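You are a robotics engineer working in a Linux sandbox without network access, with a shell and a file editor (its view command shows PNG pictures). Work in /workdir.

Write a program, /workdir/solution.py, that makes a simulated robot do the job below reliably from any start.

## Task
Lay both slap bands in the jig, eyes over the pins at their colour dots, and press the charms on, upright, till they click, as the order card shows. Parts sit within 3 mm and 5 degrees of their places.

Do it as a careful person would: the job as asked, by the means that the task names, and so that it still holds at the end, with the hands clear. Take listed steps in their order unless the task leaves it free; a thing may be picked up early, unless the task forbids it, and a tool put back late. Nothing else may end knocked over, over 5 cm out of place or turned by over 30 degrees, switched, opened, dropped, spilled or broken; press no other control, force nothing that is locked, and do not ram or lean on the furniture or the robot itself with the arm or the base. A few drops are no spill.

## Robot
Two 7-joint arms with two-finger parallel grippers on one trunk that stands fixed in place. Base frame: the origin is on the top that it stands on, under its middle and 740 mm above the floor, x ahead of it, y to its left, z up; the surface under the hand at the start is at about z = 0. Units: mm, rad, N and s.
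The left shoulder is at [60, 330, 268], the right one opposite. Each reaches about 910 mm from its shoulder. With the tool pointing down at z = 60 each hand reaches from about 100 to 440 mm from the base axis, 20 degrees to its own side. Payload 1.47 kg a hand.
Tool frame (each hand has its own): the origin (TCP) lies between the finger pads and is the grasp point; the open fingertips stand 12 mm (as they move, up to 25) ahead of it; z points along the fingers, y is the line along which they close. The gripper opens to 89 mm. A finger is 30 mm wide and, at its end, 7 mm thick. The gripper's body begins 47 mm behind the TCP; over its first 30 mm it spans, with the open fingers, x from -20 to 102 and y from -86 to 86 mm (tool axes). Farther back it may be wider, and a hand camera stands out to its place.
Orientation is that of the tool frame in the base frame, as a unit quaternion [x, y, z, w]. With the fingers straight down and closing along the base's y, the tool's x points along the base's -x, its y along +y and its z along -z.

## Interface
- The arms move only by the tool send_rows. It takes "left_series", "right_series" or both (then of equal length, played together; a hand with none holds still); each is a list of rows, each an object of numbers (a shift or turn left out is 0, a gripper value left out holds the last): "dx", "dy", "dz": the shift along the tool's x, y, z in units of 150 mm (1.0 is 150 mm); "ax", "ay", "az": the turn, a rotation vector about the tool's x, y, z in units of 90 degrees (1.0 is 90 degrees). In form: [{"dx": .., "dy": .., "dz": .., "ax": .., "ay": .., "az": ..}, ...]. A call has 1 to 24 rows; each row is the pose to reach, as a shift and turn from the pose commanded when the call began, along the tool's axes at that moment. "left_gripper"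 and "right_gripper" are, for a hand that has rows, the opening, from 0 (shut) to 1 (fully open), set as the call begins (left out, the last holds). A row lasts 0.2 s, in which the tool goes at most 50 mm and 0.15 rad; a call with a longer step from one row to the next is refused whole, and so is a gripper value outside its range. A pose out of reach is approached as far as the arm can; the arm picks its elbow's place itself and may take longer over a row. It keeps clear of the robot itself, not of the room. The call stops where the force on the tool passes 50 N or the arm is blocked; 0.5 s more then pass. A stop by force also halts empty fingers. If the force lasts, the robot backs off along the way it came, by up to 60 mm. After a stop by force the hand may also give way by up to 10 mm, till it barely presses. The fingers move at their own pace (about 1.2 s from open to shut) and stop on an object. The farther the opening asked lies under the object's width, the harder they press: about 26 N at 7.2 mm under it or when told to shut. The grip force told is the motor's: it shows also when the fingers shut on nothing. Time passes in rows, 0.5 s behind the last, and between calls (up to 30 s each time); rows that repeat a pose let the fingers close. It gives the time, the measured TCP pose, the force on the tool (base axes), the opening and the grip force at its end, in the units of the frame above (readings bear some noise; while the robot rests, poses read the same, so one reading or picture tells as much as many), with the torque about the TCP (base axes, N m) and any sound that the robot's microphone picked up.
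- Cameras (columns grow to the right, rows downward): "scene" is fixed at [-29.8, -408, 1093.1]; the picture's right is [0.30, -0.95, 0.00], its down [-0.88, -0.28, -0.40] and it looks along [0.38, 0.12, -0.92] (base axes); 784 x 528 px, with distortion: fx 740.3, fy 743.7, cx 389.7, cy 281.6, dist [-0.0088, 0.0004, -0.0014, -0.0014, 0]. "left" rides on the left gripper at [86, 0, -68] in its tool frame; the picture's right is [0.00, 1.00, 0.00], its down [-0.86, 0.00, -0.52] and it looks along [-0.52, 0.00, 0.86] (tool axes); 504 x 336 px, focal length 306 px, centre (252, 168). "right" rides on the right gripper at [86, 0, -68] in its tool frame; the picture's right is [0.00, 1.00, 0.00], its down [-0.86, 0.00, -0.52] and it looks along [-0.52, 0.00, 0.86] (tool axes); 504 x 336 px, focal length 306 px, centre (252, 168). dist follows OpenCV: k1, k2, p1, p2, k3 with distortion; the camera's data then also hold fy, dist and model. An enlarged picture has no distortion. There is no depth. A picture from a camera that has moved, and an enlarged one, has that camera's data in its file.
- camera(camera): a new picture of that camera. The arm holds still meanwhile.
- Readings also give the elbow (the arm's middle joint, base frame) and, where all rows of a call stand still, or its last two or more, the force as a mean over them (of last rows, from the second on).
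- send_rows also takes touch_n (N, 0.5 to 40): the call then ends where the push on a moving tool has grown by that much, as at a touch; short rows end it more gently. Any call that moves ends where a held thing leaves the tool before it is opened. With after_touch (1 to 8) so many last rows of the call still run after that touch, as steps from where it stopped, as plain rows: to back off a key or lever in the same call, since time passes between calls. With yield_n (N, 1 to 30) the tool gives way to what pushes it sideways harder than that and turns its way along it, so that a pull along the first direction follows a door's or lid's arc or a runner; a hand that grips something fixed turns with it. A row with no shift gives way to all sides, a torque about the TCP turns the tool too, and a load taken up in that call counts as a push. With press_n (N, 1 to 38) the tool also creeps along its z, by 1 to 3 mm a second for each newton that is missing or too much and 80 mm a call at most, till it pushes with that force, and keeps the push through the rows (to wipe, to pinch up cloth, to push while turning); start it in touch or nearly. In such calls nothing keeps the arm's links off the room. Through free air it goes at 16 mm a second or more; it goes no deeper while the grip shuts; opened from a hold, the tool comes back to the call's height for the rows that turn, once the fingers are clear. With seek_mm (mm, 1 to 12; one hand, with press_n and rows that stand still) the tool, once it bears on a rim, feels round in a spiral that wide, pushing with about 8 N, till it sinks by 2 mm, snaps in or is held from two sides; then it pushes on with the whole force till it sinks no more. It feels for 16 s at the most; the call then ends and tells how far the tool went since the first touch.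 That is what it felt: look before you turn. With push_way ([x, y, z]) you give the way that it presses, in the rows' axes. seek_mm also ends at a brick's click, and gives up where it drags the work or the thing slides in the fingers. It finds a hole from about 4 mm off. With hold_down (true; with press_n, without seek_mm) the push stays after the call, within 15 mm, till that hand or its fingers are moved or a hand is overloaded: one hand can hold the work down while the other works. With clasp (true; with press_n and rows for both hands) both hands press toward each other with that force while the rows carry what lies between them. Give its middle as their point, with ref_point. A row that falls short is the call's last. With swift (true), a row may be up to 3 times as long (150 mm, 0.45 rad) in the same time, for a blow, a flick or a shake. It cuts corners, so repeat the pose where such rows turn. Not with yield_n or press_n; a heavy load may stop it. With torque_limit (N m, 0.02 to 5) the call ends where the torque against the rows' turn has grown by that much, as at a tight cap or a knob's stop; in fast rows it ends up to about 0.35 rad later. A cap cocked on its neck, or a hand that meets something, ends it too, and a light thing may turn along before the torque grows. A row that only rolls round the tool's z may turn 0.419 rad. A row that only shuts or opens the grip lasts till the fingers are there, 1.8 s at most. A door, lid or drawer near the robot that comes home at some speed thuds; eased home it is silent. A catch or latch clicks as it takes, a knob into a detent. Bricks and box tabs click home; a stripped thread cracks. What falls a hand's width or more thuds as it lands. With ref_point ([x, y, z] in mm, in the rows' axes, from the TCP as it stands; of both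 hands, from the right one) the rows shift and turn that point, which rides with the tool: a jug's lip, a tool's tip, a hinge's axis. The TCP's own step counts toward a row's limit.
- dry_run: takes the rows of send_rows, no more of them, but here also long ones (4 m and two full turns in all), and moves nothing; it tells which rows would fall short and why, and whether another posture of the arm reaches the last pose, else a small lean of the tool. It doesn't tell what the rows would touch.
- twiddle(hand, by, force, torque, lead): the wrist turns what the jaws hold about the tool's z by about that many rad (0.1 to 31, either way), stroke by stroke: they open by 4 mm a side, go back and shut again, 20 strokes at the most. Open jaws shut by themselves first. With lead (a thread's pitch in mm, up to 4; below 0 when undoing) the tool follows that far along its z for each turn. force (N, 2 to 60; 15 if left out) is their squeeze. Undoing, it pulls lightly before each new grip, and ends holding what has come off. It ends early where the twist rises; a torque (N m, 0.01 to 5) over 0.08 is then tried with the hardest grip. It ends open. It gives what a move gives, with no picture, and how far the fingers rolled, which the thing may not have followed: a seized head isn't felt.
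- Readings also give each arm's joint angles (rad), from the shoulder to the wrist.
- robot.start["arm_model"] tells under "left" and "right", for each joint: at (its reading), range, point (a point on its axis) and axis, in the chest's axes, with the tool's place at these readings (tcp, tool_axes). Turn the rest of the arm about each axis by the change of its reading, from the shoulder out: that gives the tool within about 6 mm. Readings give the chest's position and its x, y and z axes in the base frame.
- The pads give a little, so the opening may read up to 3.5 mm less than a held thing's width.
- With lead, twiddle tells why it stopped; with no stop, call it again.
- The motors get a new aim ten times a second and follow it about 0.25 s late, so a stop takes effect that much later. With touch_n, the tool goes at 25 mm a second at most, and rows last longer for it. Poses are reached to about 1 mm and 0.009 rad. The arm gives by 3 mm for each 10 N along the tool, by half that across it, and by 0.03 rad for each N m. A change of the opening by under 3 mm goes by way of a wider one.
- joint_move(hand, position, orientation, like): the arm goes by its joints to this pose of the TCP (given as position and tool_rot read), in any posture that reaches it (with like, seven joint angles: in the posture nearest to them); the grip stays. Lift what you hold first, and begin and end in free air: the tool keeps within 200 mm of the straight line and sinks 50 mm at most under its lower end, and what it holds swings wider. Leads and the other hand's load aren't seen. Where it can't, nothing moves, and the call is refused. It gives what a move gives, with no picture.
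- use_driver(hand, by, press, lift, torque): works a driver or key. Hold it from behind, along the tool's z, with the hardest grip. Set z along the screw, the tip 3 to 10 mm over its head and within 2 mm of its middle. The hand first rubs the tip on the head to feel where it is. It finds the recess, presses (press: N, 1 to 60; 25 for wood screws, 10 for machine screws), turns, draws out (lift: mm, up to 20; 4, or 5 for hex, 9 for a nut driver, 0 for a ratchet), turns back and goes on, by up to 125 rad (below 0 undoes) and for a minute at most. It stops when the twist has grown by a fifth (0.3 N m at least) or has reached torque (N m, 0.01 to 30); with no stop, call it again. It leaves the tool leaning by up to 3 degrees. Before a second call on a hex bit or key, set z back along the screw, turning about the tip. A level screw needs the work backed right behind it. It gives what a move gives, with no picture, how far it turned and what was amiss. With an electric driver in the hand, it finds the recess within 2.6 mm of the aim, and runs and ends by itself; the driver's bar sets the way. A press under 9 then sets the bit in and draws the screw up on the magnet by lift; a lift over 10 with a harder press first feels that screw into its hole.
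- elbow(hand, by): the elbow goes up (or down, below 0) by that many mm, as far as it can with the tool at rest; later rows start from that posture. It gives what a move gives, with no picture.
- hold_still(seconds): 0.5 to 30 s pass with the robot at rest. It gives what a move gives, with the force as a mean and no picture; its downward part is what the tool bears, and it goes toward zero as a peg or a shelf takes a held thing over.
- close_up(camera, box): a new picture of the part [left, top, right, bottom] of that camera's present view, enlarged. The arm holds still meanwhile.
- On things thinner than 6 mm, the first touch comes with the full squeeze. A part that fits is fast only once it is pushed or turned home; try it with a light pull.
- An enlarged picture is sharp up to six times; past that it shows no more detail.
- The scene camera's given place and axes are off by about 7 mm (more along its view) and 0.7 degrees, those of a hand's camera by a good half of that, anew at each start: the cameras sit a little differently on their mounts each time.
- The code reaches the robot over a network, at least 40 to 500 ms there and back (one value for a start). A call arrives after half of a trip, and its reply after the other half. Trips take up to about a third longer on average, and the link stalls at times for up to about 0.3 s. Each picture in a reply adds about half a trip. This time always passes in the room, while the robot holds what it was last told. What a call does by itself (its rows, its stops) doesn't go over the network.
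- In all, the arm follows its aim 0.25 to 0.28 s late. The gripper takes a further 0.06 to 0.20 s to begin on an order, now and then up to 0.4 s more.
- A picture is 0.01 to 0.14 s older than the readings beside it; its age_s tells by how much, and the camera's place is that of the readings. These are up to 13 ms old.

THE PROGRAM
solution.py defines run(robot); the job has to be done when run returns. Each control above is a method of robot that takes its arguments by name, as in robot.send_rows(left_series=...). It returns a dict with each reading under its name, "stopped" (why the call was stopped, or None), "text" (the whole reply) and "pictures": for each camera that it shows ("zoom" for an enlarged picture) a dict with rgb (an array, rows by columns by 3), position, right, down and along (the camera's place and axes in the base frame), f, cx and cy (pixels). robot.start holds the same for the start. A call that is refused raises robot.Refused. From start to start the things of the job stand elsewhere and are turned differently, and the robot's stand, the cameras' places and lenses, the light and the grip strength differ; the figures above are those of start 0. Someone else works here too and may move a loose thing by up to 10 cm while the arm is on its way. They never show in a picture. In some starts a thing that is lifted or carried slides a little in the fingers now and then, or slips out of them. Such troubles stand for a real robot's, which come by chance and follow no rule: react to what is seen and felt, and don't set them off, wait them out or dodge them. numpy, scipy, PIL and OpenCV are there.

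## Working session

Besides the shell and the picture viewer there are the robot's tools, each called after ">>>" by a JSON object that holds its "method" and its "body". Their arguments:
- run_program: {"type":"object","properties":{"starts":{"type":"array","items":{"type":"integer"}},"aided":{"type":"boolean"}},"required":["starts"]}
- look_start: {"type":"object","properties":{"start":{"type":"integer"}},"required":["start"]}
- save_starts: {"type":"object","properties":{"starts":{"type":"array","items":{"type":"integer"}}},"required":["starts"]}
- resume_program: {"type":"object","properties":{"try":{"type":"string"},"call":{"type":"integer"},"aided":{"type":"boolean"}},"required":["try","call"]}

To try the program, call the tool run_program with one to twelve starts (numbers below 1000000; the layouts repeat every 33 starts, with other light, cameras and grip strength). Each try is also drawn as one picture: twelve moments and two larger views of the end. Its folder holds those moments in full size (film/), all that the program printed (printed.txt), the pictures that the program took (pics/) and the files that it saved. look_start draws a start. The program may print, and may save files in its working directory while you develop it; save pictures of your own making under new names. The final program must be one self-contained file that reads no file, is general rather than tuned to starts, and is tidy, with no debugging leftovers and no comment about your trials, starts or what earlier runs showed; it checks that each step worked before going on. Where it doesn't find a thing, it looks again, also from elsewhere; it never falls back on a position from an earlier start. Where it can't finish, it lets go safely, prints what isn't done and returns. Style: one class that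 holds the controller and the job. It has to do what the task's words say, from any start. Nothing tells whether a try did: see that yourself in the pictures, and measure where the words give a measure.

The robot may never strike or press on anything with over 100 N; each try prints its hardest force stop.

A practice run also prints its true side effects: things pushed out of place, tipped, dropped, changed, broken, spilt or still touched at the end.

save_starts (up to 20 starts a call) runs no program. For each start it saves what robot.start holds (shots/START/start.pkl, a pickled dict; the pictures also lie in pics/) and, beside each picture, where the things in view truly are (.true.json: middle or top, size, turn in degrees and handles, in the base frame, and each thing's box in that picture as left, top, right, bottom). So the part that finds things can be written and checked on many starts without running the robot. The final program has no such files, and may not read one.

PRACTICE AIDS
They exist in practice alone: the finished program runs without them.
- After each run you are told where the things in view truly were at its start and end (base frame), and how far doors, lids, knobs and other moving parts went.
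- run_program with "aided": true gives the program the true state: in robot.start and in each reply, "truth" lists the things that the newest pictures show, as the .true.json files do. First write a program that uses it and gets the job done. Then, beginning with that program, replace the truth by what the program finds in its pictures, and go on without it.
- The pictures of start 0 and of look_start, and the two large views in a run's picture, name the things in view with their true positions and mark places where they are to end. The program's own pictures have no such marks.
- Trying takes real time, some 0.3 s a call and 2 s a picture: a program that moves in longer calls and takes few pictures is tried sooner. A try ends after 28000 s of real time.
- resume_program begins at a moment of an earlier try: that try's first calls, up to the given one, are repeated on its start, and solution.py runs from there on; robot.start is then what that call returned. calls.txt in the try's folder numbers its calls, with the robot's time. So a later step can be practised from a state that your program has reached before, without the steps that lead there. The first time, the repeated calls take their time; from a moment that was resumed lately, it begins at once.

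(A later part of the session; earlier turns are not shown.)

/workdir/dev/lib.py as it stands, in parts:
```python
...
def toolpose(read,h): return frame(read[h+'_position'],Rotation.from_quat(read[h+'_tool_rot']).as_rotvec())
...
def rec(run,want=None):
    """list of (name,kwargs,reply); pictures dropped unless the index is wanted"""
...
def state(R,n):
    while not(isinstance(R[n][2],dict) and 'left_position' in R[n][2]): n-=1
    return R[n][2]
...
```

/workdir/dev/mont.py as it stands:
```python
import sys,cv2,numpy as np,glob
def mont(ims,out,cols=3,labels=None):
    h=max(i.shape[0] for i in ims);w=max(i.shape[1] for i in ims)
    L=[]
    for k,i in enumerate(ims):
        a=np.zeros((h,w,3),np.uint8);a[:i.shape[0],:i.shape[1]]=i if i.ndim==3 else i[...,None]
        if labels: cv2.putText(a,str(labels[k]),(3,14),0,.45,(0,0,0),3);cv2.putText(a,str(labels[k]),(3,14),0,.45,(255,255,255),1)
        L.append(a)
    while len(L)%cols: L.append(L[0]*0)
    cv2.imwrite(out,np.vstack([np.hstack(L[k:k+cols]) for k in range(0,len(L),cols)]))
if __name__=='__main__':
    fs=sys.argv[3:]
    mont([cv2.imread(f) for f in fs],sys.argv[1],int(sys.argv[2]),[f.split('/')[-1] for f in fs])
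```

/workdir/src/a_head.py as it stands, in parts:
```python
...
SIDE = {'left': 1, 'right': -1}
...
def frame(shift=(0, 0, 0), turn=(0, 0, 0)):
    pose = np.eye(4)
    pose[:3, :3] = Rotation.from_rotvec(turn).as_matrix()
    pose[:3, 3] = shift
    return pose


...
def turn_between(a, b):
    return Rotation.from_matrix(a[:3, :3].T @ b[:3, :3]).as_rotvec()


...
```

```bash
cd /workdir; rm -rf runs/012_start9/pics; sed -n '72,165p' runs/011_start9/log.txt | cut -c1-190
```

```text
#103 pic lay_band/find_band left [0, 0, 504, 336]
#106 t114.7 lay_band/travel L9 [213.2, 164.8, 117.6] F[-0.3, 0.5, 0.7] w42.2 {'gripper': 0.47} 
#107 pic <module>/lay_band left [0, 0, 504, 336]
   fit lay_band BAND 212.9 165.9 18.8 y-86.83 t1.3 d[-0.6  0.1  0.4] s0.86 [1.0, 0.7, 1.0, 1.0, 1.0, 1.0, 0.8, 0.5, 0.0]
#108 t116.6 lay_band/take L4 [211.4, 166.2, 52.0] F[0.0, 0.3, -0.4] w42.2 {'gripper': 0.47} 
#109 t117.7 take/settle L2 [213.3, 165.6, 51.9] F[-0.1, 0.7, 0.6] w42.2  
#110 t119.0 lay_band/take L3 [213.3, 165.1, 38.0] F[0.5, -0.2, -0.5] w42.2 {'touch_n': 5.0} 
#111 t121.2 take/grip L1 [213.3, 165.1, 38.0] F[0.2, -0.3, -0.2] w24.8 {'gripper': 0.19} 
#113 t124.3 seat_band/travel L12 [299.4, -144.4, 118.2] F[0.6, 0.6, -1.5] w24.8  
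#114 pic lay_band/seat_band left [0, 0, 504, 336]
#116 t125.8 seat_band/travel L3 [302.0, -204.9, 115.8] F[0.2, -0.3, -0.4] w24.8  
#117 pic lay_band/seat_band left [0, 0, 504, 336]
   fit seat_band JIG 301.9 -150.6 20.8 y-89.83 t0.0 d[0.1 0.3 0.8] s0.97 [0.9, 1.0, 0.0, 1.0, 0.0, 0.0, 1.0]
#119 t127.8 seat_band/travel L3 [338.1, -148.2, 91.4] F[0.5, -0.8, -0.9] w24.8  
#120 t129.3 lay_band/seat_band L4 [336.9, -149.4, 52.7] F[-0.1, 0.6, -0.3] w24.8  
#121 t130.8 lay_band/seat_band L5 [337.5, -150.3, 45.6] F[0.2, 1.4, 1.2] w24.8 {'touch_n': 3.0} ["stopped in row 5 (left hand): the force on the tool changed by as much as was asked; the com
#122 t132.1 let_go/grip L1 [337.5, -150.2, 45.5] F[0.0, -0.3, -0.2] w41.8 {'gripper': 0.47} 
#123 t133.3 lay_band/let_go L3 [336.8, -150.6, 70.9] F[-0.3, 0.6, -0.3] w41.8  
#126 t136.2 look_down_on/travel L10 [315.6, -123.7, 142.0] F[-0.7, -0.1, 0.7] w88.8 {'gripper': 1.0} 
#127 pic lay_band/band_lies_right left [0, 0, 504, 336]
#130 t139.5 look_down_on/travel L11 [360.3, -124.9, 142.3] F[0.0, -0.3, -0.1] w88.8 {'gripper': 1.0} 
#131 pic lay_band/band_lies_right left [0, 0, 504, 336]
   fit band_lies_right JIG 301.8 -150.2 20.5 y-89.77 t0.1 d[-0.3  0.2  0.5] s0.92 [0.8, 1.0, 1.0, 0.9, 0.9, 0.9, 0.9]
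   fit band_lies_right BAND 337.9 -149.6 24.0 y-89.66 t0.9 d[-0.4  0.1  0.5] s0.73 [1.0, 0.7, 1.0, 0.8, 0.7, 0.6, 0.7, 0.5, 0.7]
misses [[-0.39, -0.08, 0.05], [-0.39, 0.33, 0.95]]
#132 t146.7 use/park L24 [125.3, 682.4, 293.0] F[0.2, 0.0, -0.1] w88.8  
#133 t147.7 use/park L2 [113.1, 719.9, 300.4] F[0.5, 0.1, 0.1] w88.8  
#136 t151.2 look_down_on/travel R13 [205.3, -480.5, 228.2] F[-0.1, -1.0, -1.2] w89.0 {'gripper': 1.0} 
#137 pic lay_band/find_band right [0, 0, 504, 336]
#140 t155.0 lay_band/travel R12 [224.1, -471.9, 117.7] F[0.0, -0.2, -0.1] w41.6 {'gripper': 0.47} 
#141 pic <module>/lay_band right [0, 0, 504, 336]
   fit lay_band BAND 223.5 -471.6 20.6 y-92.07 t3.0 d[-0.4 -0.1  2.1] s0.99 [1.0, 0.0, 1.0, 0.9, 1.0, 1.0, 1.0, 1.0, 1.0]
#142 t156.7 lay_band/take R4 [223.1, -471.8, 54.2] F[-0.2, 0.1, 0.2] w41.6 {'gripper': 0.47} 
#143 t158.1 lay_band/take R4 [223.5, -471.6, 39.2] F[0.3, 0.5, -0.5] w41.6 {'touch_n': 5.0} 
#144 t160.1 take/grip R1 [223.9, -471.5, 39.4] F[0.4, 0.4, -0.3] w24.7 {'gripper': 0.19} 
#146 t163.2 seat_band/travel R12 [303.7, -155.0, 118.6] F[0.2, 0.3, 0.0] w24.7  
#147 pic lay_band/seat_band right [0, 0, 504, 336]
#149 t164.8 seat_band/travel R3 [301.9, -97.7, 116.4] F[-0.4, 0.5, -0.9] w24.7  
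#150 pic lay_band/seat_band right [0, 0, 504, 336]
   fit seat_band JIG 301.8 -149.1 21.0 y-89.54 t0.0 d[-1.4  0.2  1. ] s0.94 [0.8, 1.0, 1.0, 0.0, 1.0, 0.0, 0.0]
#152 t166.6 seat_band/travel R3 [266.9, -150.7, 89.4] F[-0.8, 0.3, 0.3] w24.7  
#153 t168.0 lay_band/seat_band R4 [266.0, -149.1, 54.8] F[0.6, -0.5, 0.2] w24.7  
#154 t169.0 seat_band/settle R2 [266.6, -149.8, 54.3] F[0.1, 0.2, -0.6] w24.7  
#155 t170.1 seat_band/settle R2 [265.8, -150.1, 53.2] F[0.0, 0.2, 0.2] w24.7  
#156 t171.3 seat_band/settle R2 [267.0, -149.4, 55.1] F[-0.2, 0.2, -0.7] w24.7  
#157 t172.3 seat_band/settle R2 [265.2, -149.8, 53.7] F[-1.1, 0.7, 0.3] w24.7  
#158 t173.4 seat_band/settle R2 [265.4, -149.9, 54.6] F[0.5, 0.5, -0.6] w24.7  
#159 t174.8 lay_band/seat_band R5 [267.1, -150.3, 50.3] F[0.1, -0.1, 0.0] w24.7 {'touch_n': 3.0} ["stopped in row 4 (right hand): the force on the tool changed by as much as was asked; the c
#161 t176.4 seat_band/travel R4 [292.6, -156.0, 109.9] F[-0.1, 0.5, 0.6] w17.5  ['stopped in row 4 (right hand): the held thing left the tool; the commanded pose is now the measured one']
Setback: the move ended early: stopped in row 4 (right hand): the held thing left the tool; the commanded pose is now the measured one
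#162 t177.4 <module>/recover R2 [291.6, -156.2, 109.7] F[-0.9, 0.2, 0.7] w17.5  
#165 t181.3 look_down_on/travel R12 [206.0, -480.6, 228.4] F[-0.5, -0.2, 0.7] w88.6 {'gripper': 1.0} 
#166 pic lay_band/find_band right [0, 0, 504, 336]
#169 t183.0 look_down_on/travel R2 [206.0, -479.1, 228.0] F[-0.2, -0.1, 0.1] w88.6 {'gripper': 1.0} 
#170 pic lay_band/find_band right [0, 0, 504, 336]
#171 t185.6 find_band/survey L4 [112.8, 720.4, 340.0] F[0.6, 0.4, 0.7] w88.8 R4 [204.9, -478.2, 339.3] F[-1.2, 0.2, -0.1] w88.6  
#172 t190.8 find_band/survey L22 [428.6, 742.4, 342.5] F[-0.1, 0.0, 0.1] w88.8 R22 [429.5, -743.2, 344.0] F[-0.1, 0.7, 0.8] w88.6 {'gripper': 1.0} 
#173 pic find_band/survey left [0, 0, 504, 336]
#174 pic find_band/survey right [0, 0, 504, 336]
#175 t193.3 find_band/survey L6 [430.9, 542.9, 340.1] F[-0.6, -0.4, 0.0] w88.8 R6 [429.1, -544.3, 342.3] F[0.1, 0.8, -0.4] w88.6 {'gripper': 1.0} 
#176 pic find_band/survey left [0, 0, 504, 336]
#177 pic find_band/survey right [0, 0, 504, 336]
#178 t195.7 find_band/survey L7 [432.3, 283.3, 343.5] F[0.0, 0.2, -0.4] w88.8 R7 [428.5, -280.6, 344.4] F[0.3, 0.5, 0.3] w88.6 {'gripper': 1.0} 
#179 pic find_band/survey left [0, 0, 504, 336]
#180 pic find_band/survey right [0, 0, 504, 336]
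#181 t197.5 find_band/survey L4 [429.7, 192.1, 341.5] F[0.4, 1.1, -0.5] w88.8 R4 [428.9, -192.9, 343.5] F[-0.2, -0.4, -0.1] w88.6 {'gripper': 1.0} 
#182 pic find_band/survey left [0, 0, 504, 336]
#183 pic find_band/survey right [0, 0, 504, 336]
#184 t204.5 use/park L22 [108.4, 718.4, 296.1] F[0.3, 0.0, 1.0] w88.8  
#187 t206.4 look_down_on/travel R5 [293.5, -174.6, 228.1] F[0.5, 0.6, -0.2] w88.6 {'gripper': 1.0} 
#188 pic lay_band/find_band right [0, 0, 504, 336]
#191 t208.7 lay_band/travel R4 [291.5, -153.4, 124.1] F[0.8, -0.2, -0.8] w41.6 {'gripper': 0.47} 
#192 pic <module>/lay_band right [0, 0, 504, 336]
   fit lay_band BAND 291.7 -152.8 27.0 y-88.02 t1.2 d[-0.6 -0.1  1.2] s1.00 [1.0, 0.0, 1.0, 1.0, 1.0, 1.0, 1.0, 1.0, 1.0]
#193 t210.3 lay_band/take R4 [292.4, -153.0, 59.9] F[-0.3, -0.3, 0.4] w41.6 {'gripper': 0.47} 
#194 t211.6 lay_band/take R3 [291.5, -154.3, 46.9] F[-0.6, -0.4, -0.7] w41.6 {'touch_n': 5.0} 
#195 t213.8 take/grip R1 [291.5, -154.2, 47.0] F[0.2, 1.2, -0.1] w24.7 {'gripper': 0.19} 
#197 t215.3 seat_band/travel R4 [302.2, -157.3, 118.0] F[-0.3, 0.3, -1.6] w24.7  
#198 pic lay_band/seat_band right [0, 0, 504, 336]
#200 t216.9 seat_band/travel R3 [300.8, -96.0, 117.8] F[-0.6, 0.0, 0.0] w24.7  
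#201 pic lay_band/seat_band right [0, 0, 504, 336]
   fit seat_band JIG 301.7 -149.0 20.9 y-89.45 t0.1 d[-1.5  0.   0.9] s0.95 [0.8, 1.0, 1.0, 0.0, 0.0, 0.0, 0.0]
#203 t218.7 seat_band/travel R3 [266.3, -152.8, 90.6] F[-0.4, -0.3, 0.0] w24.7  
#204 t220.5 lay_band/seat_band R4 [265.3, -151.5, 54.7] F[1.0, 0.5, -0.1] w24.7  
#205 t221.5 seat_band/settle R2 [265.4, -151.5, 54.9] F[0.3, 0.8, -0.6] w24.7  
#206 t223.2 lay_band/seat_band R5 [266.3, -151.0, 46.2] F[2.6, -0.2, 0.6] w24.7 {'touch_n': 3.0} 
#207 t224.4 let_go/grip R1 [265.7, -151.0, 45.3] F[-0.5, -0.4, 0.0] w42.0 {'gripper': 0.47} 
#208 t225.6 lay_band/let_go R3 [265.1, -150.7, 69.7] F[-1.1, 1.1, 0.8] w42.0  
#211 t228.5 look_down_on/travel R10 [245.1, -176.2, 142.9] F[-0.1, -0.1, -1.5] w88.9 {'gripper': 1.0} 
#212 pic lay_band/band_lies_right right [0, 0, 504, 336]
#215 t231.9 look_down_on/travel R11 [286.9, -178.7, 143.7] F[-0.5, -0.2, -1.6] w88.9 {'gripper': 1.0} 
#216 pic lay_band/band_lies_right right [0, 0, 504, 336]
   fit band_lies_right JIG 301.7 -149.2 20.2 y-89.32 t0.1 d[-1.3  0.   0.2] s0.79 [0.9, 0.7, 0.0, 0.8, 0.9, 0.8, 0.7]
   fit band_lies_right BAND 265.0 -149.3 23.9 y-89.30 t1.0 d[-0.3 -0.7  0.7] s0.91 [1.0, 0.0, 1.0, 0.8, 0.9, 0.8, 0.9, 1.0, 1.0]
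```

```bash
cd /workdir; cat > /tmp/a.py <<'EOF'
exec(open('/workdir/dev/lib.py').read())
R=rec('011_start9')
out=[]
for n,(name,k,r) in enumerate(R):
    if name!='send_rows' or not isinstance(r,dict): continue
    for h in SIDE:
        if h+'_series' not in k: continue
        p=toolpose(state(R,n-1),h);q=toolpose(r,h);row=k[h+'_series'][-1]
        d=frame(np.array([row['dx'],row['dy'],row['dz']])*150,np.array([row['ax'],row['ay'],row['az']])*np.pi/2)
        g=p@d
        out.append((n,h,len(k[h+'_series']),norm(d[:3,3]),q[:3,3]-g[:3,3],np.degrees(g[:3,:3]@turn_between(g,q)),r['stopped'],(g[:3,3]-p[:3,3]),[a for a in k if 'series' not in a]))
for o in out[30:130]: print(o[0],o[1][0],o[2],'%.1f'%o[3],o[7].round(1) if o[3]<20 else '','err',o[4].round(1),o[5].round(1),'STOP' if o[6] else '',*o[8])
EOF
python3 /tmp/a.py
```

```text
94 l 12 87.2  err [ 1.3 -1.1 -0.6] [-0.  -0.   0.5]  left_gripper
98 l 12 86.2  err [-0.1  0.2  1.2] [-0.2  0.2 -0.3]  left_gripper
102 l 9 333.5  err [-0.2  0.6  1.4] [ 0.1 -0.   0.1]  left_gripper
106 l 9 112.3  err [ 0.3 -0.5 -0.1] [ 0.2 -0.2  0.1]  left_gripper
108 l 4 65.6  err [-1.5  0.3 -0. ] [ 0.2 -0.1 -0.1]  left_gripper
109 l 2 1.5 [ 1.5 -0.3  0. ] err [ 0.4 -0.3 -0.1] [-0.4  0.2 -0. ] 
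110 l 3 13.9 [ -0.4   0.3 -13.9] err [ 0.4 -0.8 -0. ] [ 0.2 -0.1 -0.1]  touch_n
111 l 1 0.0 [ 0. -0.  0.] err [-0.  0. -0.] [0. 0. 0.]  left_gripper
113 l 12 331.7  err [-1.7  0.4  1. ] [-0.3  0.3  0.3] 
116 l 3 60.4  err [ 0.7 -0.1 -1.5] [ 0.3 -0.3 -0.2] 
119 l 3 70.4  err [0.9 1.4 1.4] [0.1 0.  0. ] 
120 l 4 38.9  err [-0.3  0.2  0.1] [-0.1  0.   0. ] 
121 l 5 10.1 [  0.3  -0.2 -10.1] err [ 0.3 -0.7  3. ] [ 0.1  0.  -0.1] STOP touch_n
122 l 1 0.0 [0. 0. 0.] err [ 0.   0.1 -0.1] [0. 0. 0.]  left_gripper
123 l 3 25.0  err [-0.7 -0.4  0.4] [0. 0. 0.] 
126 l 10 78.7  err [0.  0.3 0.1] [-0.2  0.2  0.2]  left_gripper
130 l 11 44.1  err [ 0.6 -0.9  0.4] [ 0.1 -0.2  0.1]  left_gripper
132 l 24 855.5  err [ 4.2 -0.1 -0. ] [ 0.1 -0.1 -0.1] 
133 l 2 39.7  err [-1.1  0.   0.3] [-0.2  0.4 -0.3] 
136 r 13 268.2  err [-0.3 -0.5  0.5] [ 0.1  0.1 -0.2]  right_gripper
140 r 12 112.3  err [ 0.4  0.1 -0.1] [ 0.2 -0.2  0.1]  right_gripper
142 r 4 63.9  err [-0.4 -0.2  0.4] [-0.1 -0.2  0.1]  right_gripper
143 r 4 14.4 [  0.4   0.2 -14.4] err [ 0.  -0.  -0.6] [-0.3  0.2  0.1]  touch_n
144 r 1 0.0 [0. 0. 0.] err [0.4 0.1 0.2] [-0.1  0.1 -0. ]  right_gripper
146 r 12 334.1  err [1.  1.3 1.7] [ 0.3 -0.2 -0. ] 
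149 r 3 58.8  err [-0.4 -1.4  0.3] [-0.  -0.  -0.2] 
152 r 3 68.6  err [ 0.8 -0.8 -0.6] [ 0.   0.2 -0.3] 
153 r 4 35.2  err [-0.1  0.8  0.6] [-0.1 -0.1  0.2] 
154 r 2 1.0 [ 0.1 -0.8 -0.6] err [0.5 0.1 0.1] [-0.1 -0.1  0.2] 
155 r 2 0.6 [-0.5 -0.1 -0.1] err [-0.3 -0.2 -1. ] [ 0.5 -0.  -0.3] 
156 r 2 1.1 [0.3 0.2 1. ] err [0.9 0.5 0.9] [-0.2  0.4  0. ] 
157 r 2 1.4 [-0.9 -0.5 -0.9] err [-0.9  0.1 -0.5] [ 0.  -0.   0.2] 
158 r 2 1.0 [ 0.9 -0.1  0.5] err [-0.7 -0.   0.4] [ 0.  -0.2 -0.3] 
159 r 5 10.4 [  0.7   0.  -10.4] err [ 1.  -0.4  6.1] [ 0.  -0.  -0.3] STOP touch_n
161 r 4 75.6  err [-9.2  0.7 -7.3] [ 0.2 -0.2  0.4] STOP
162 r 2 0.0 [ 0. -0.  0.] err [-1.  -0.2 -0.2] [0.  0.2 0. ] 
165 r 12 355.2  err [ 0.4 -0.6  0.7] [ 0.2 -0.1  0.3]  right_gripper
169 r 2 1.0 [-0.4  0.6 -0.7] err [0.4 0.9 0.3] [ 0.1 -0.  -0. ]  right_gripper
171 l 4 39.6  err [-0.3  0.5  0. ] [0. 0. 0.] 
171 r 4 112.0  err [-1.1  0.9 -0.7] [-0.4  0.1 -0. ] 
172 l 22 318.2  err [-1.6 -0.1  0.4] [-0.2 -0.2 -0. ]  left_gripper right_gripper
172 r 22 346.9  err [ 0.1 -0.6  1. ] [-0.1  0.1 -0.3]  left_gripper right_gripper
175 l 6 199.9  err [ 0.7  0.4 -2. ] [0.1 0.1 0.1]  left_gripper right_gripper
175 r 6 200.6  err [-0.3 -1.7 -0.7] [ 0.1 -0.1  0.2]  left_gripper right_gripper
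178 l 7 260.4  err [2.1 0.8 1.4] [ 0.2  0.2 -0. ]  left_gripper right_gripper
178 r 7 261.7  err [-0.9  2.   1.4] [-0.  -0.   0.2]  left_gripper right_gripper
181 l 4 90.8  err [-0.5 -0.4 -0.6] [ 0.2  0.2 -0. ]  left_gripper right_gripper
181 r 4 88.0  err [-0.5 -0.3  0.5] [ 0.2 -0.1 -0.3]  left_gripper right_gripper
184 l 22 618.6  err [-1.6 -1.6 -3.9] [-0.3 -0.2  0.3] 
187 r 5 180.0  err [1.1 0.5 0.4] [-0.1  0.3 -0.2]  right_gripper
191 r 4 105.2  err [-0.3  0.  -1. ] [ 0.2 -0.1  0.1]  right_gripper
193 r 4 63.8  err [ 0.7 -0.2 -0.4] [-0.3 -0.2  0.3]  right_gripper
194 r 3 13.6 [ -0.7   0.2 -13.6] err [-0.2 -1.5  0.6] [ 0.1  0.1 -0.2]  touch_n
195 r 1 0.0 [0. 0. 0.] err [-0.   0.1  0.1] [0. 0. 0.]  right_gripper
197 r 4 71.6  err [0.6 0.2 0.2] [-0.1  0.  -0.1] 
200 r 3 59.8  err [-0.7  1.5 -1.4] [-0.1  0.  -0.1] 
203 r 3 71.3  err [ 0.7 -1.4  0.6] [0.6 0.1 0.3] 
204 r 4 35.6  err [-0.3 -0.1 -0.3] [-0.2 -0.1  0.1] 
205 r 2 0.5 [0.3 0.1 0.3] err [-0.2 -0.1 -0.1] [-0.2 -0.1  0.1] 
206 r 5 9.9 [ 0.2  0.1 -9.9] err [0.7 0.4 1.2] [ 0.1 -0.1  0.1]  touch_n
207 r 1 0.0 [ 0. -0.  0.] err [-0.6  0.  -0.9] [ 0.1 -0.1 -0.5]  right_gripper
208 r 3 25.0  err [-0.6  0.3 -0.6] [0. 0. 0.] 
211 r 10 80.6  err [1.8 0.5 0. ] [-0.1  0.2  0.2]  right_gripper
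215 r 11 42.2  err [-0.4 -1.5  0.8] [ 0.1 -0.1 -0. ]  right_gripper
217 l 6 43.9  err [ 0.3 -0.1  0.1] [0. 0. 0.] 
217 r 6 196.3  err [2.4 0.7 0.6] [-0.1 -0.1 -0.2] 
218 l 22 221.6  err [ 0.6 -0.1 -0.3] [ 0.3 -0.  -0.2]  left_gripper right_gripper
218 r 22 551.1  err [-0.3  1.   0.9] [-0.2  0.2  0.4]  left_gripper right_gripper
238 l 7 229.9  err [-1.4 -0.3  1. ] [ 0.2 -0.  -0. ]  left_gripper right_gripper
238 r 7 229.0  err [ 0.4 -1.2 -0.9] [ 0.2  0.2 -0.4]  left_gripper right_gripper
262 l 7 259.7  err [1.2 0.6 2.6] [-0.2 -0.  -0.1]  left_gripper right_gripper
262 r 7 261.2  err [ 0.6  1.5 -1.4] [-0.2 -0.2  0.1]  left_gripper right_gripper
299 l 3 45.7  err [ 0.9 -0.  -1.5] [-0.2  0.  -0. ]  left_gripper right_gripper
299 r 3 43.5  err [ 0.4 -0.6 -0. ] [ 0.1  0.1 -0.1]  left_gripper right_gripper
332 l 22 573.4  err [-1.1  0.2  0.3] [0.  0.2 0.2] 
335 r 9 317.8  err [-1.6  0.4  0.4] [-0.1  0.1 -0. ]  right_gripper
338 r 3 59.2  err [ 0.5 -1.4 -1. ] [-0.1  0.1  0.2]  right_gripper
339 r 3 13.1 [ -0.5   1.4 -13. ] err [ 0.8 -0.2  1.2] [-0.2 -0.  -0.2]  touch_n
340 r 1 0.0 [ 0. -0.  0.] err [0.2 0.  0.1] [0. 0. 0.]  right_gripper
342 r 9 222.9  err [-0.6 -1.7 -2.6] [ 0.2 -0.1 -0.1] 
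345 r 4 36.6  err [-0.1  1.6  0.6] [ 0.1 -0.   0.2] 
346 r 2 1.7 [ 0.1 -1.6 -0.6] err [-0.2 -0.5  0.6] [ 0.  -0.1  0.2] 
347 r 6 13.6 [  0.2   0.5 -13.6] err [ 0.6 -0.4  4.4] [-0.  -0.  -0.4] STOP touch_n
348 r 1 0.0 [ 0. -0.  0.] err [-0.1 -0.2 -0. ] [ 0.2 -0.2  0. ]  right_gripper
349 r 3 25.0  err [-0.   0.8  0.3] [-0.   0.   0.2] 
350 r 2 23.4  err [ 0.9  0.7 -0.2] [-0.4 -0.   0. ] 
354 r 8 312.1  err [ 0.1  0.6 -0.4] [-0.1  0.4 -0.2]  right_gripper
357 r 3 50.3  err [ 0.1 -1.2 -0.2] [0.1 0.1 0.2]  right_gripper
358 r 3 13.8 [ -0.1   1.2 -13.8] err [ 0.3  0.6 -0.1] [ 0.3 -0.4  0.1]  touch_n
359 r 1 0.0 [0. 0. 0.] err [ 0.  -0.   0.2] [0. 0. 0.]  right_gripper
361 r 8 183.5  err [-0.   0.1  1.5] [-0.3 -0.2 -0.2] 
364 r 4 40.7  err [-1.6  0.3 -0.5] [0.2 0.3 0.1] 
365 r 2 1.7 [ 1.6 -0.3  0.5] err [1.1 0.  0.6] [0.2 0.2 0.1] 
366 r 2 1.2 [-1.1 -0.  -0.6] err [-0.2 -0.3 -0.4] [-0.1 -0.4  0.1] 
367 r 6 12.6 [  0.2   0.3 -12.6] err [1.1 0.1 4.5] [-0.3 -0.1 -0.5] STOP touch_n
368 r 1 0.0 [-0.  0.  0.] err [-1.5 -0.5 -0.2] [0.2 0.2 0.2]  right_gripper
369 r 3 25.0  err [0.3 0.5 0.1] [-0.1 -0.1 -0. ] 
370 r 2 23.6  err [0.9 0.1 1.1] [-0.   0.   0.1] 
374 r 17 375.4  err [-1.5 -0.4 -1.4] [0.2 0.2 0.1]  right_gripper
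377 r 3 48.6  err [ 0.9 -0.1  0.3] [ 0.   0.1 -0.3]  right_gripper
```

```bash
cd /workdir; cat > /tmp/a.py <<'EOF'
exec(open('/workdir/dev/lib.py').read())
R=rec('011_start9')
C={h:toolpose(R[0][2],h) for h in SIDE}
out=[]
for n,(name,k,r) in enumerate(R):
    if name!='send_rows' or not isinstance(r,dict): continue
    for h in SIDE:
        if h+'_series' not in k: continue
        q=toolpose(r,h);row=k[h+'_series'][-1]
        d=frame(np.array([row['dx'],row['dy'],row['dz']])*150,np.array([row['ax'],row['ay'],row['az']])*np.pi/2)
        g=C[h]@d
        out.append((n,h,len(k[h+'_series']),norm(d[:3,3]),q[:3,3]-g[:3,3],np.degrees(g[:3,:3]@turn_between(g,q)),r['stopped'],[a for a in k if 'series' not in a]))
        C[h]=q if r['stopped'] else g
for o in out:
    if o[1]=='right' and 135<o[0]<470: print(o[0],o[1][0],o[2],'%.1f'%o[3],'err',o[4].round(1),o[5].round(1),'STOP' if o[6] else '',*o[7])
EOF
python3 /tmp/a.py
```

```text
136 r 13 268.2 err [-0.  -0.4 -0.1] [ 0.1  0.3 -0.2]  right_gripper
140 r 12 112.3 err [-0.2 -0.1 -0.3] [ 0.3  0.2 -0.1]  right_gripper
142 r 4 63.9 err [-0.8 -0.   0.1] [ 0.2 -0.1  0.1]  right_gripper
143 r 4 14.4 err [-0.7  0.  -0.6] [-0.1  0.1  0.2]  touch_n
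144 r 1 0.0 err [-0.3  0.1 -0.4] [-0.2  0.2  0.2]  right_gripper
146 r 12 334.1 err [-0.2  1.9  0.1] [ 0.1 -0.   0.2] 
149 r 3 58.8 err [-0.7  0.5  0.5] [ 0. -0. -0.] 
152 r 3 68.6 err [ 0.1 -0.3 -0.2] [ 0.   0.1 -0.3] 
153 r 4 35.2 err [0.  0.5 0.4] [-0.   0.  -0.1] 
154 r 2 1.0 err [0.6 0.6 0.5] [-0.1 -0.1  0.1] 
155 r 2 0.6 err [ 0.3  0.4 -0.5] [ 0.4 -0.1 -0.2] 
156 r 2 1.1 err [1.2 0.9 0.4] [ 0.1  0.3 -0.1] 
157 r 2 1.4 err [ 0.4  1.  -0. ] [0.1 0.3 0.1] 
158 r 2 1.0 err [-0.3  1.   0.4] [ 0.1  0.1 -0.2] 
159 r 5 10.4 err [0.7 0.6 6.5] [ 0.1  0.1 -0.5] STOP touch_n
161 r 4 75.6 err [-9.2  0.7 -7.3] [ 0.2 -0.2  0.4] STOP
162 r 2 0.0 err [-1.  -0.2 -0.2] [0.  0.2 0. ] 
165 r 12 355.2 err [-0.2 -0.8  0.7] [0.2 0.  0.3]  right_gripper
169 r 2 1.0 err [0.2 0.  0.9] [0.2 0.  0.3]  right_gripper
171 r 4 112.0 err [-0.9  0.4  0.2] [-0.1  0.1  0.2] 
172 r 22 346.9 err [0.3 0.7 1.4] [-0.2  0.2 -0.1]  left_gripper right_gripper
175 r 6 200.6 err [ 0.3 -1.   0. ] [-0.1  0.1  0.2]  left_gripper right_gripper
178 r 7 261.7 err [-1.3  1.1  0.9] [-0.1  0.1  0.3]  left_gripper right_gripper
181 r 4 88.0 err [-2.3  0.8  1.1] [ 0.  -0.1  0. ]  left_gripper right_gripper
187 r 5 180.0 err [-1.1  0.9  1.5] [-0.1  0.2 -0.1]  right_gripper
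191 r 4 105.2 err [-1.8  0.8  0.4] [ 0.1  0.2 -0. ]  right_gripper
193 r 4 63.8 err [-1.3  0.7  0. ] [-0.2 -0.   0.3]  right_gripper
194 r 3 13.6 err [-1.5 -0.8  0.6] [-0.1  0.1  0.1]  touch_n
195 r 1 0.0 err [-1.5 -0.7  0.7] [-0.1  0.1  0.1]  right_gripper
197 r 4 71.6 err [-0.9 -0.4  0.9] [-0.2  0.1 -0. ] 
200 r 3 59.8 err [-1.6  1.1 -0.7] [-0.4  0.1 -0.1] 
203 r 3 71.3 err [-1.  -0.5  0.3] [0.2 0.2 0.2] 
204 r 4 35.6 err [-1.4 -0.5 -0. ] [0.  0.1 0.3] 
205 r 2 0.5 err [-1.6 -0.6 -0.2] [-0.2 -0.   0.4] 
206 r 5 9.9 err [-0.9 -0.3  1. ] [-0.  -0.1  0.5]  touch_n
207 r 1 0.0 err [-1.5 -0.3  0.1] [ 0.  -0.2 -0. ]  right_gripper
208 r 3 25.0 err [-2.2 -0.  -0.5] [ 0.  -0.2 -0. ] 
211 r 10 80.6 err [-0.5  0.4 -0.6] [-0.   0.1  0.2]  right_gripper
215 r 11 42.2 err [-1.  -0.9  0.2] [ 0.1 -0.   0.2]  right_gripper
217 r 6 196.3 err [ 1.3 -0.4  0.8] [ 0.  -0.1  0. ] 
218 r 22 551.1 err [1.2 0.6 1.7] [-0.2  0.1  0.4]  left_gripper right_gripper
238 r 7 229.0 err [-0.  -0.6  0.2] [0.1 0.3 0. ]  left_gripper right_gripper
262 r 7 261.2 err [ 0.4  0.9 -0.9] [-0.1  0.1  0.2]  left_gripper right_gripper
299 r 3 43.5 err [ 0.7  0.3 -1. ] [-0.   0.2  0.1]  left_gripper right_gripper
335 r 9 317.8 err [-2.   1.6 -0.5] [0.1 0.2 0.2]  right_gripper
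338 r 3 59.2 err [-1.8  0.4 -1.5] [-0.   0.3  0.4]  right_gripper
339 r 3 13.1 err [-1.1  0.2 -0.3] [-0.2  0.3  0.2]  touch_n
340 r 1 0.0 err [-0.9  0.2 -0.2] [-0.2  0.3  0.2]  right_gripper
342 r 9 222.9 err [-0.7 -1.7 -1.6] [0.1 0.2 0.1] 
345 r 4 36.6 err [-1.  -0.1 -1. ] [0.2 0.2 0.3] 
346 r 2 1.7 err [-1.2 -0.5 -0.5] [0.2 0.1 0.5] 
347 r 6 13.6 err [-0.7 -0.8  3.9] [0.1 0.1 0. ] STOP touch_n
348 r 1 0.0 err [-0.1 -0.2 -0. ] [ 0.2 -0.2  0. ]  right_gripper
349 r 3 25.0 err [-0.2  0.5  0.3] [ 0.2 -0.2  0.2] 
350 r 2 23.4 err [0.6 1.2 0. ] [-0.2 -0.2  0.2] 
354 r 8 312.1 err [-0.4  1.6 -1.7] [-0.3  0.2 -0. ]  right_gripper
357 r 3 50.3 err [-0.5  0.2 -1.9] [-0.2  0.3  0.2]  right_gripper
358 r 3 13.8 err [-0.2  0.8 -2.1] [ 0.  -0.1  0.3]  touch_n
359 r 1 0.0 err [-0.2  0.8 -1.9] [ 0.  -0.1  0.3]  right_gripper
361 r 8 183.5 err [ 0.5  0.7 -0.5] [-0.3 -0.3  0.1] 
364 r 4 40.7 err [-1.   0.8 -0.9] [-0.1  0.1  0.2] 
365 r 2 1.7 err [ 0.1  0.9 -0.3] [0.  0.3 0.3] 
366 r 2 1.2 err [-0.2  0.6 -0.7] [-0.1 -0.1  0.4] 
367 r 6 12.6 err [0.9 0.7 3.9] [-0.4 -0.2 -0.1] STOP touch_n
368 r 1 0.0 err [-1.5 -0.5 -0.2] [0.2 0.2 0.2]  right_gripper
369 r 3 25.0 err [-1.1 -0.1 -0.1] [0.2 0.2 0.2] 
370 r 2 23.6 err [-0.2 -0.   1. ] [0.2 0.2 0.3] 
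374 r 17 375.4 err [ 0.   0.3 -1.8] [0.3 0.4 0.4]  right_gripper
377 r 3 48.6 err [ 0.7  0.5 -1.5] [0.4 0.5 0.1]  right_gripper
378 r 4 14.3 err [ 1.  -0.   3.9] [ 0.5  0.6 -0.3] STOP touch_n
379 r 3 58.6 err [-1.5  0.9  0.9] [-0.6 -0.3  0.6] 
382 r 17 573.9 err [-5.   1.  -3.7] [-0.5 -0.2  0.8]  right_gripper
385 r 3 52.9 err [-5.2  0.6 -4.5] [-0.3 -0.1  0.5]  right_gripper
386 r 3 13.2 err [-5.3 -0.4 -4.2] [-0.6 -0.1  0.4]  touch_n
387 r 1 0.0 err [-5.2 -0.1 -4. ] [-0.5 -0.2  0.4]  right_gripper
389 r 13 390.3 err [-3.5 -1.4 -0.6] [-0.3 -0.3  0.5] 
392 r 4 39.5 err [-1.8 -1.6 -1.3] [-0.1 -0.2  0.5] 
393 r 2 1.7 err [-1.8 -1.2 -1.1] [-0.2 -0.3  0.7] 
394 r 6 13.2 err [-0.9 -1.4  1.9] [-0.4 -0.6  0.2]  touch_n
395 r 1 0.0 err [-0.9 -1.5  1.9] [-0.4 -0.4  0.2]  right_gripper
396 r 3 25.0 err [-3.  -0.2 -0.8] [-0.4 -0.4  0.2] 
397 r 2 27.7 err [-3.3 -0.6 -1.8] [-0.2 -0.5  0.3] 
401 r 10 403.6 err [-4.   2.7 -4.4] [-0.5 -0.3  0.4]  right_gripper
404 r 3 54.0 err [-4.1  1.9 -3.4] [-0.3 -0.1  0.3]  right_gripper
405 r 4 14.9 err [-4.1  0.9 -2.4] [-0.  -0.   0.3]  touch_n
406 r 1 0.0 err [-4.   1.1 -2.2] [-0.5 -0.1  0.3]  right_gripper
408 r 21 334.8 err [-2.9 -0.5 -1.8] [-0.4 -0.3  0.5] 
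411 r 4 37.7 err [-3.7 -0.1 -1.6] [-0.  -0.3  0.5] 
412 r 2 1.2 err [-3.5 -0.  -1.9] [-0.1 -0.5  0.7] 
413 r 6 12.8 err [-2.8 -0.5  2.9] [-0.4 -0.3  0.4] STOP touch_n
414 r 1 0.0 err [-1.  -0.3 -0. ] [0. 0. 0.]  right_gripper
415 r 3 25.0 err [-0.5  0.1  0.6] [ 0.1 -0.1  0. ] 
416 r 2 22.7 err [-0.2  0.1  1. ] [-0.  -0.1  0.2] 
420 r 10 363.0 err [ 0.   1.9 -1.3] [0.1 0.2 0.5]  right_gripper
430 r 23 4.1 err [ 0.7 -0.3 -0. ] [ 0.1 -0.1  0.3]  right_gripper
433 r 3 51.1 err [ 0.2 -1.1 -0.2] [ 0.2 -0.2 -0.1]  right_gripper
434 r 3 13.9 err [ 0.1  0.5 -0.3] [0.  0.1 0.1]  touch_n
435 r 1 0.0 err [ 0.1  0.6 -0.1] [0.  0.1 0.1]  right_gripper
437 r 23 376.8 err [-0.9  0.9 -0.6] [ 0.2 -0.1  0.1] 
440 r 4 38.5 err [-0.9 -0.4 -0.7] [-0.  -0.3  0.2] 
441 r 2 1.5 err [-1.5  0.1 -0.7] [0.2 0.1 0.3] 
442 r 2 0.8 err [-1.1 -0.2  0.5] [ 0.  -0.1  0.3] 
443 r 2 1.3 err [-0.4 -0.1  0.5] [ 0.3 -0.1 -0.1] 
444 r 2 0.7 err [-0.2  0.6  0. ] [-0.   0.1 -0. ] 
445 r 2 0.8 err [-0.3  1.  -0.5] [-0.2 -0.1  0. ] 
446 r 6 12.5 err [0.2 0.4 4.8] [-0.2 -0.1 -0.1] STOP touch_n
447 r 1 0.0 err [-1.1  0.5 -0.4] [0.2 0.1 0.2]  right_gripper
448 r 3 25.0 err [-0.6 -0.5  0.7] [0.3 0.  0.2] 
449 r 2 22.0 err [-0.5 -0.9 -0.1] [ 0.6 -0.   0.2] 
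453 r 10 403.9 err [ 1.1 -1.1 -2.1] [0.1 0.2 0.2]  right_gripper
456 r 3 51.5 err [ 1.6 -0.1 -2. ] [0.2 0.2 0.3]  right_gripper
457 r 4 14.2 err [ 1.5  0.  -2. ] [0.3 0.1 0.3]  touch_n
458 r 1 0.0 err [ 1.5  0.1 -2.1] [0.3 0.1 0.3]  right_gripper
460 r 11 302.9 err [ 0.2 -0.8 -0.8] [ 0.2 -0.1  0.1] 
463 r 4 37.8 err [-0.1 -0.5 -0.7] [ 0.3 -0.   0.1] 
464 r 6 13.1 err [ 0.6 -0.8  4. ] [0.2 0.1 0. ] STOP touch_n
465 r 1 0.0 err [-0.9 -0.2  0.1] [0. 0. 0.]  right_gripper
466 r 3 25.0 err [-1.4  0.5  0.4] [ 0.1 -0.1 -0.2] 
467 r 2 22.9 err [-1.   0.5  1. ] [-0.1 -0.1  0.1] 
```

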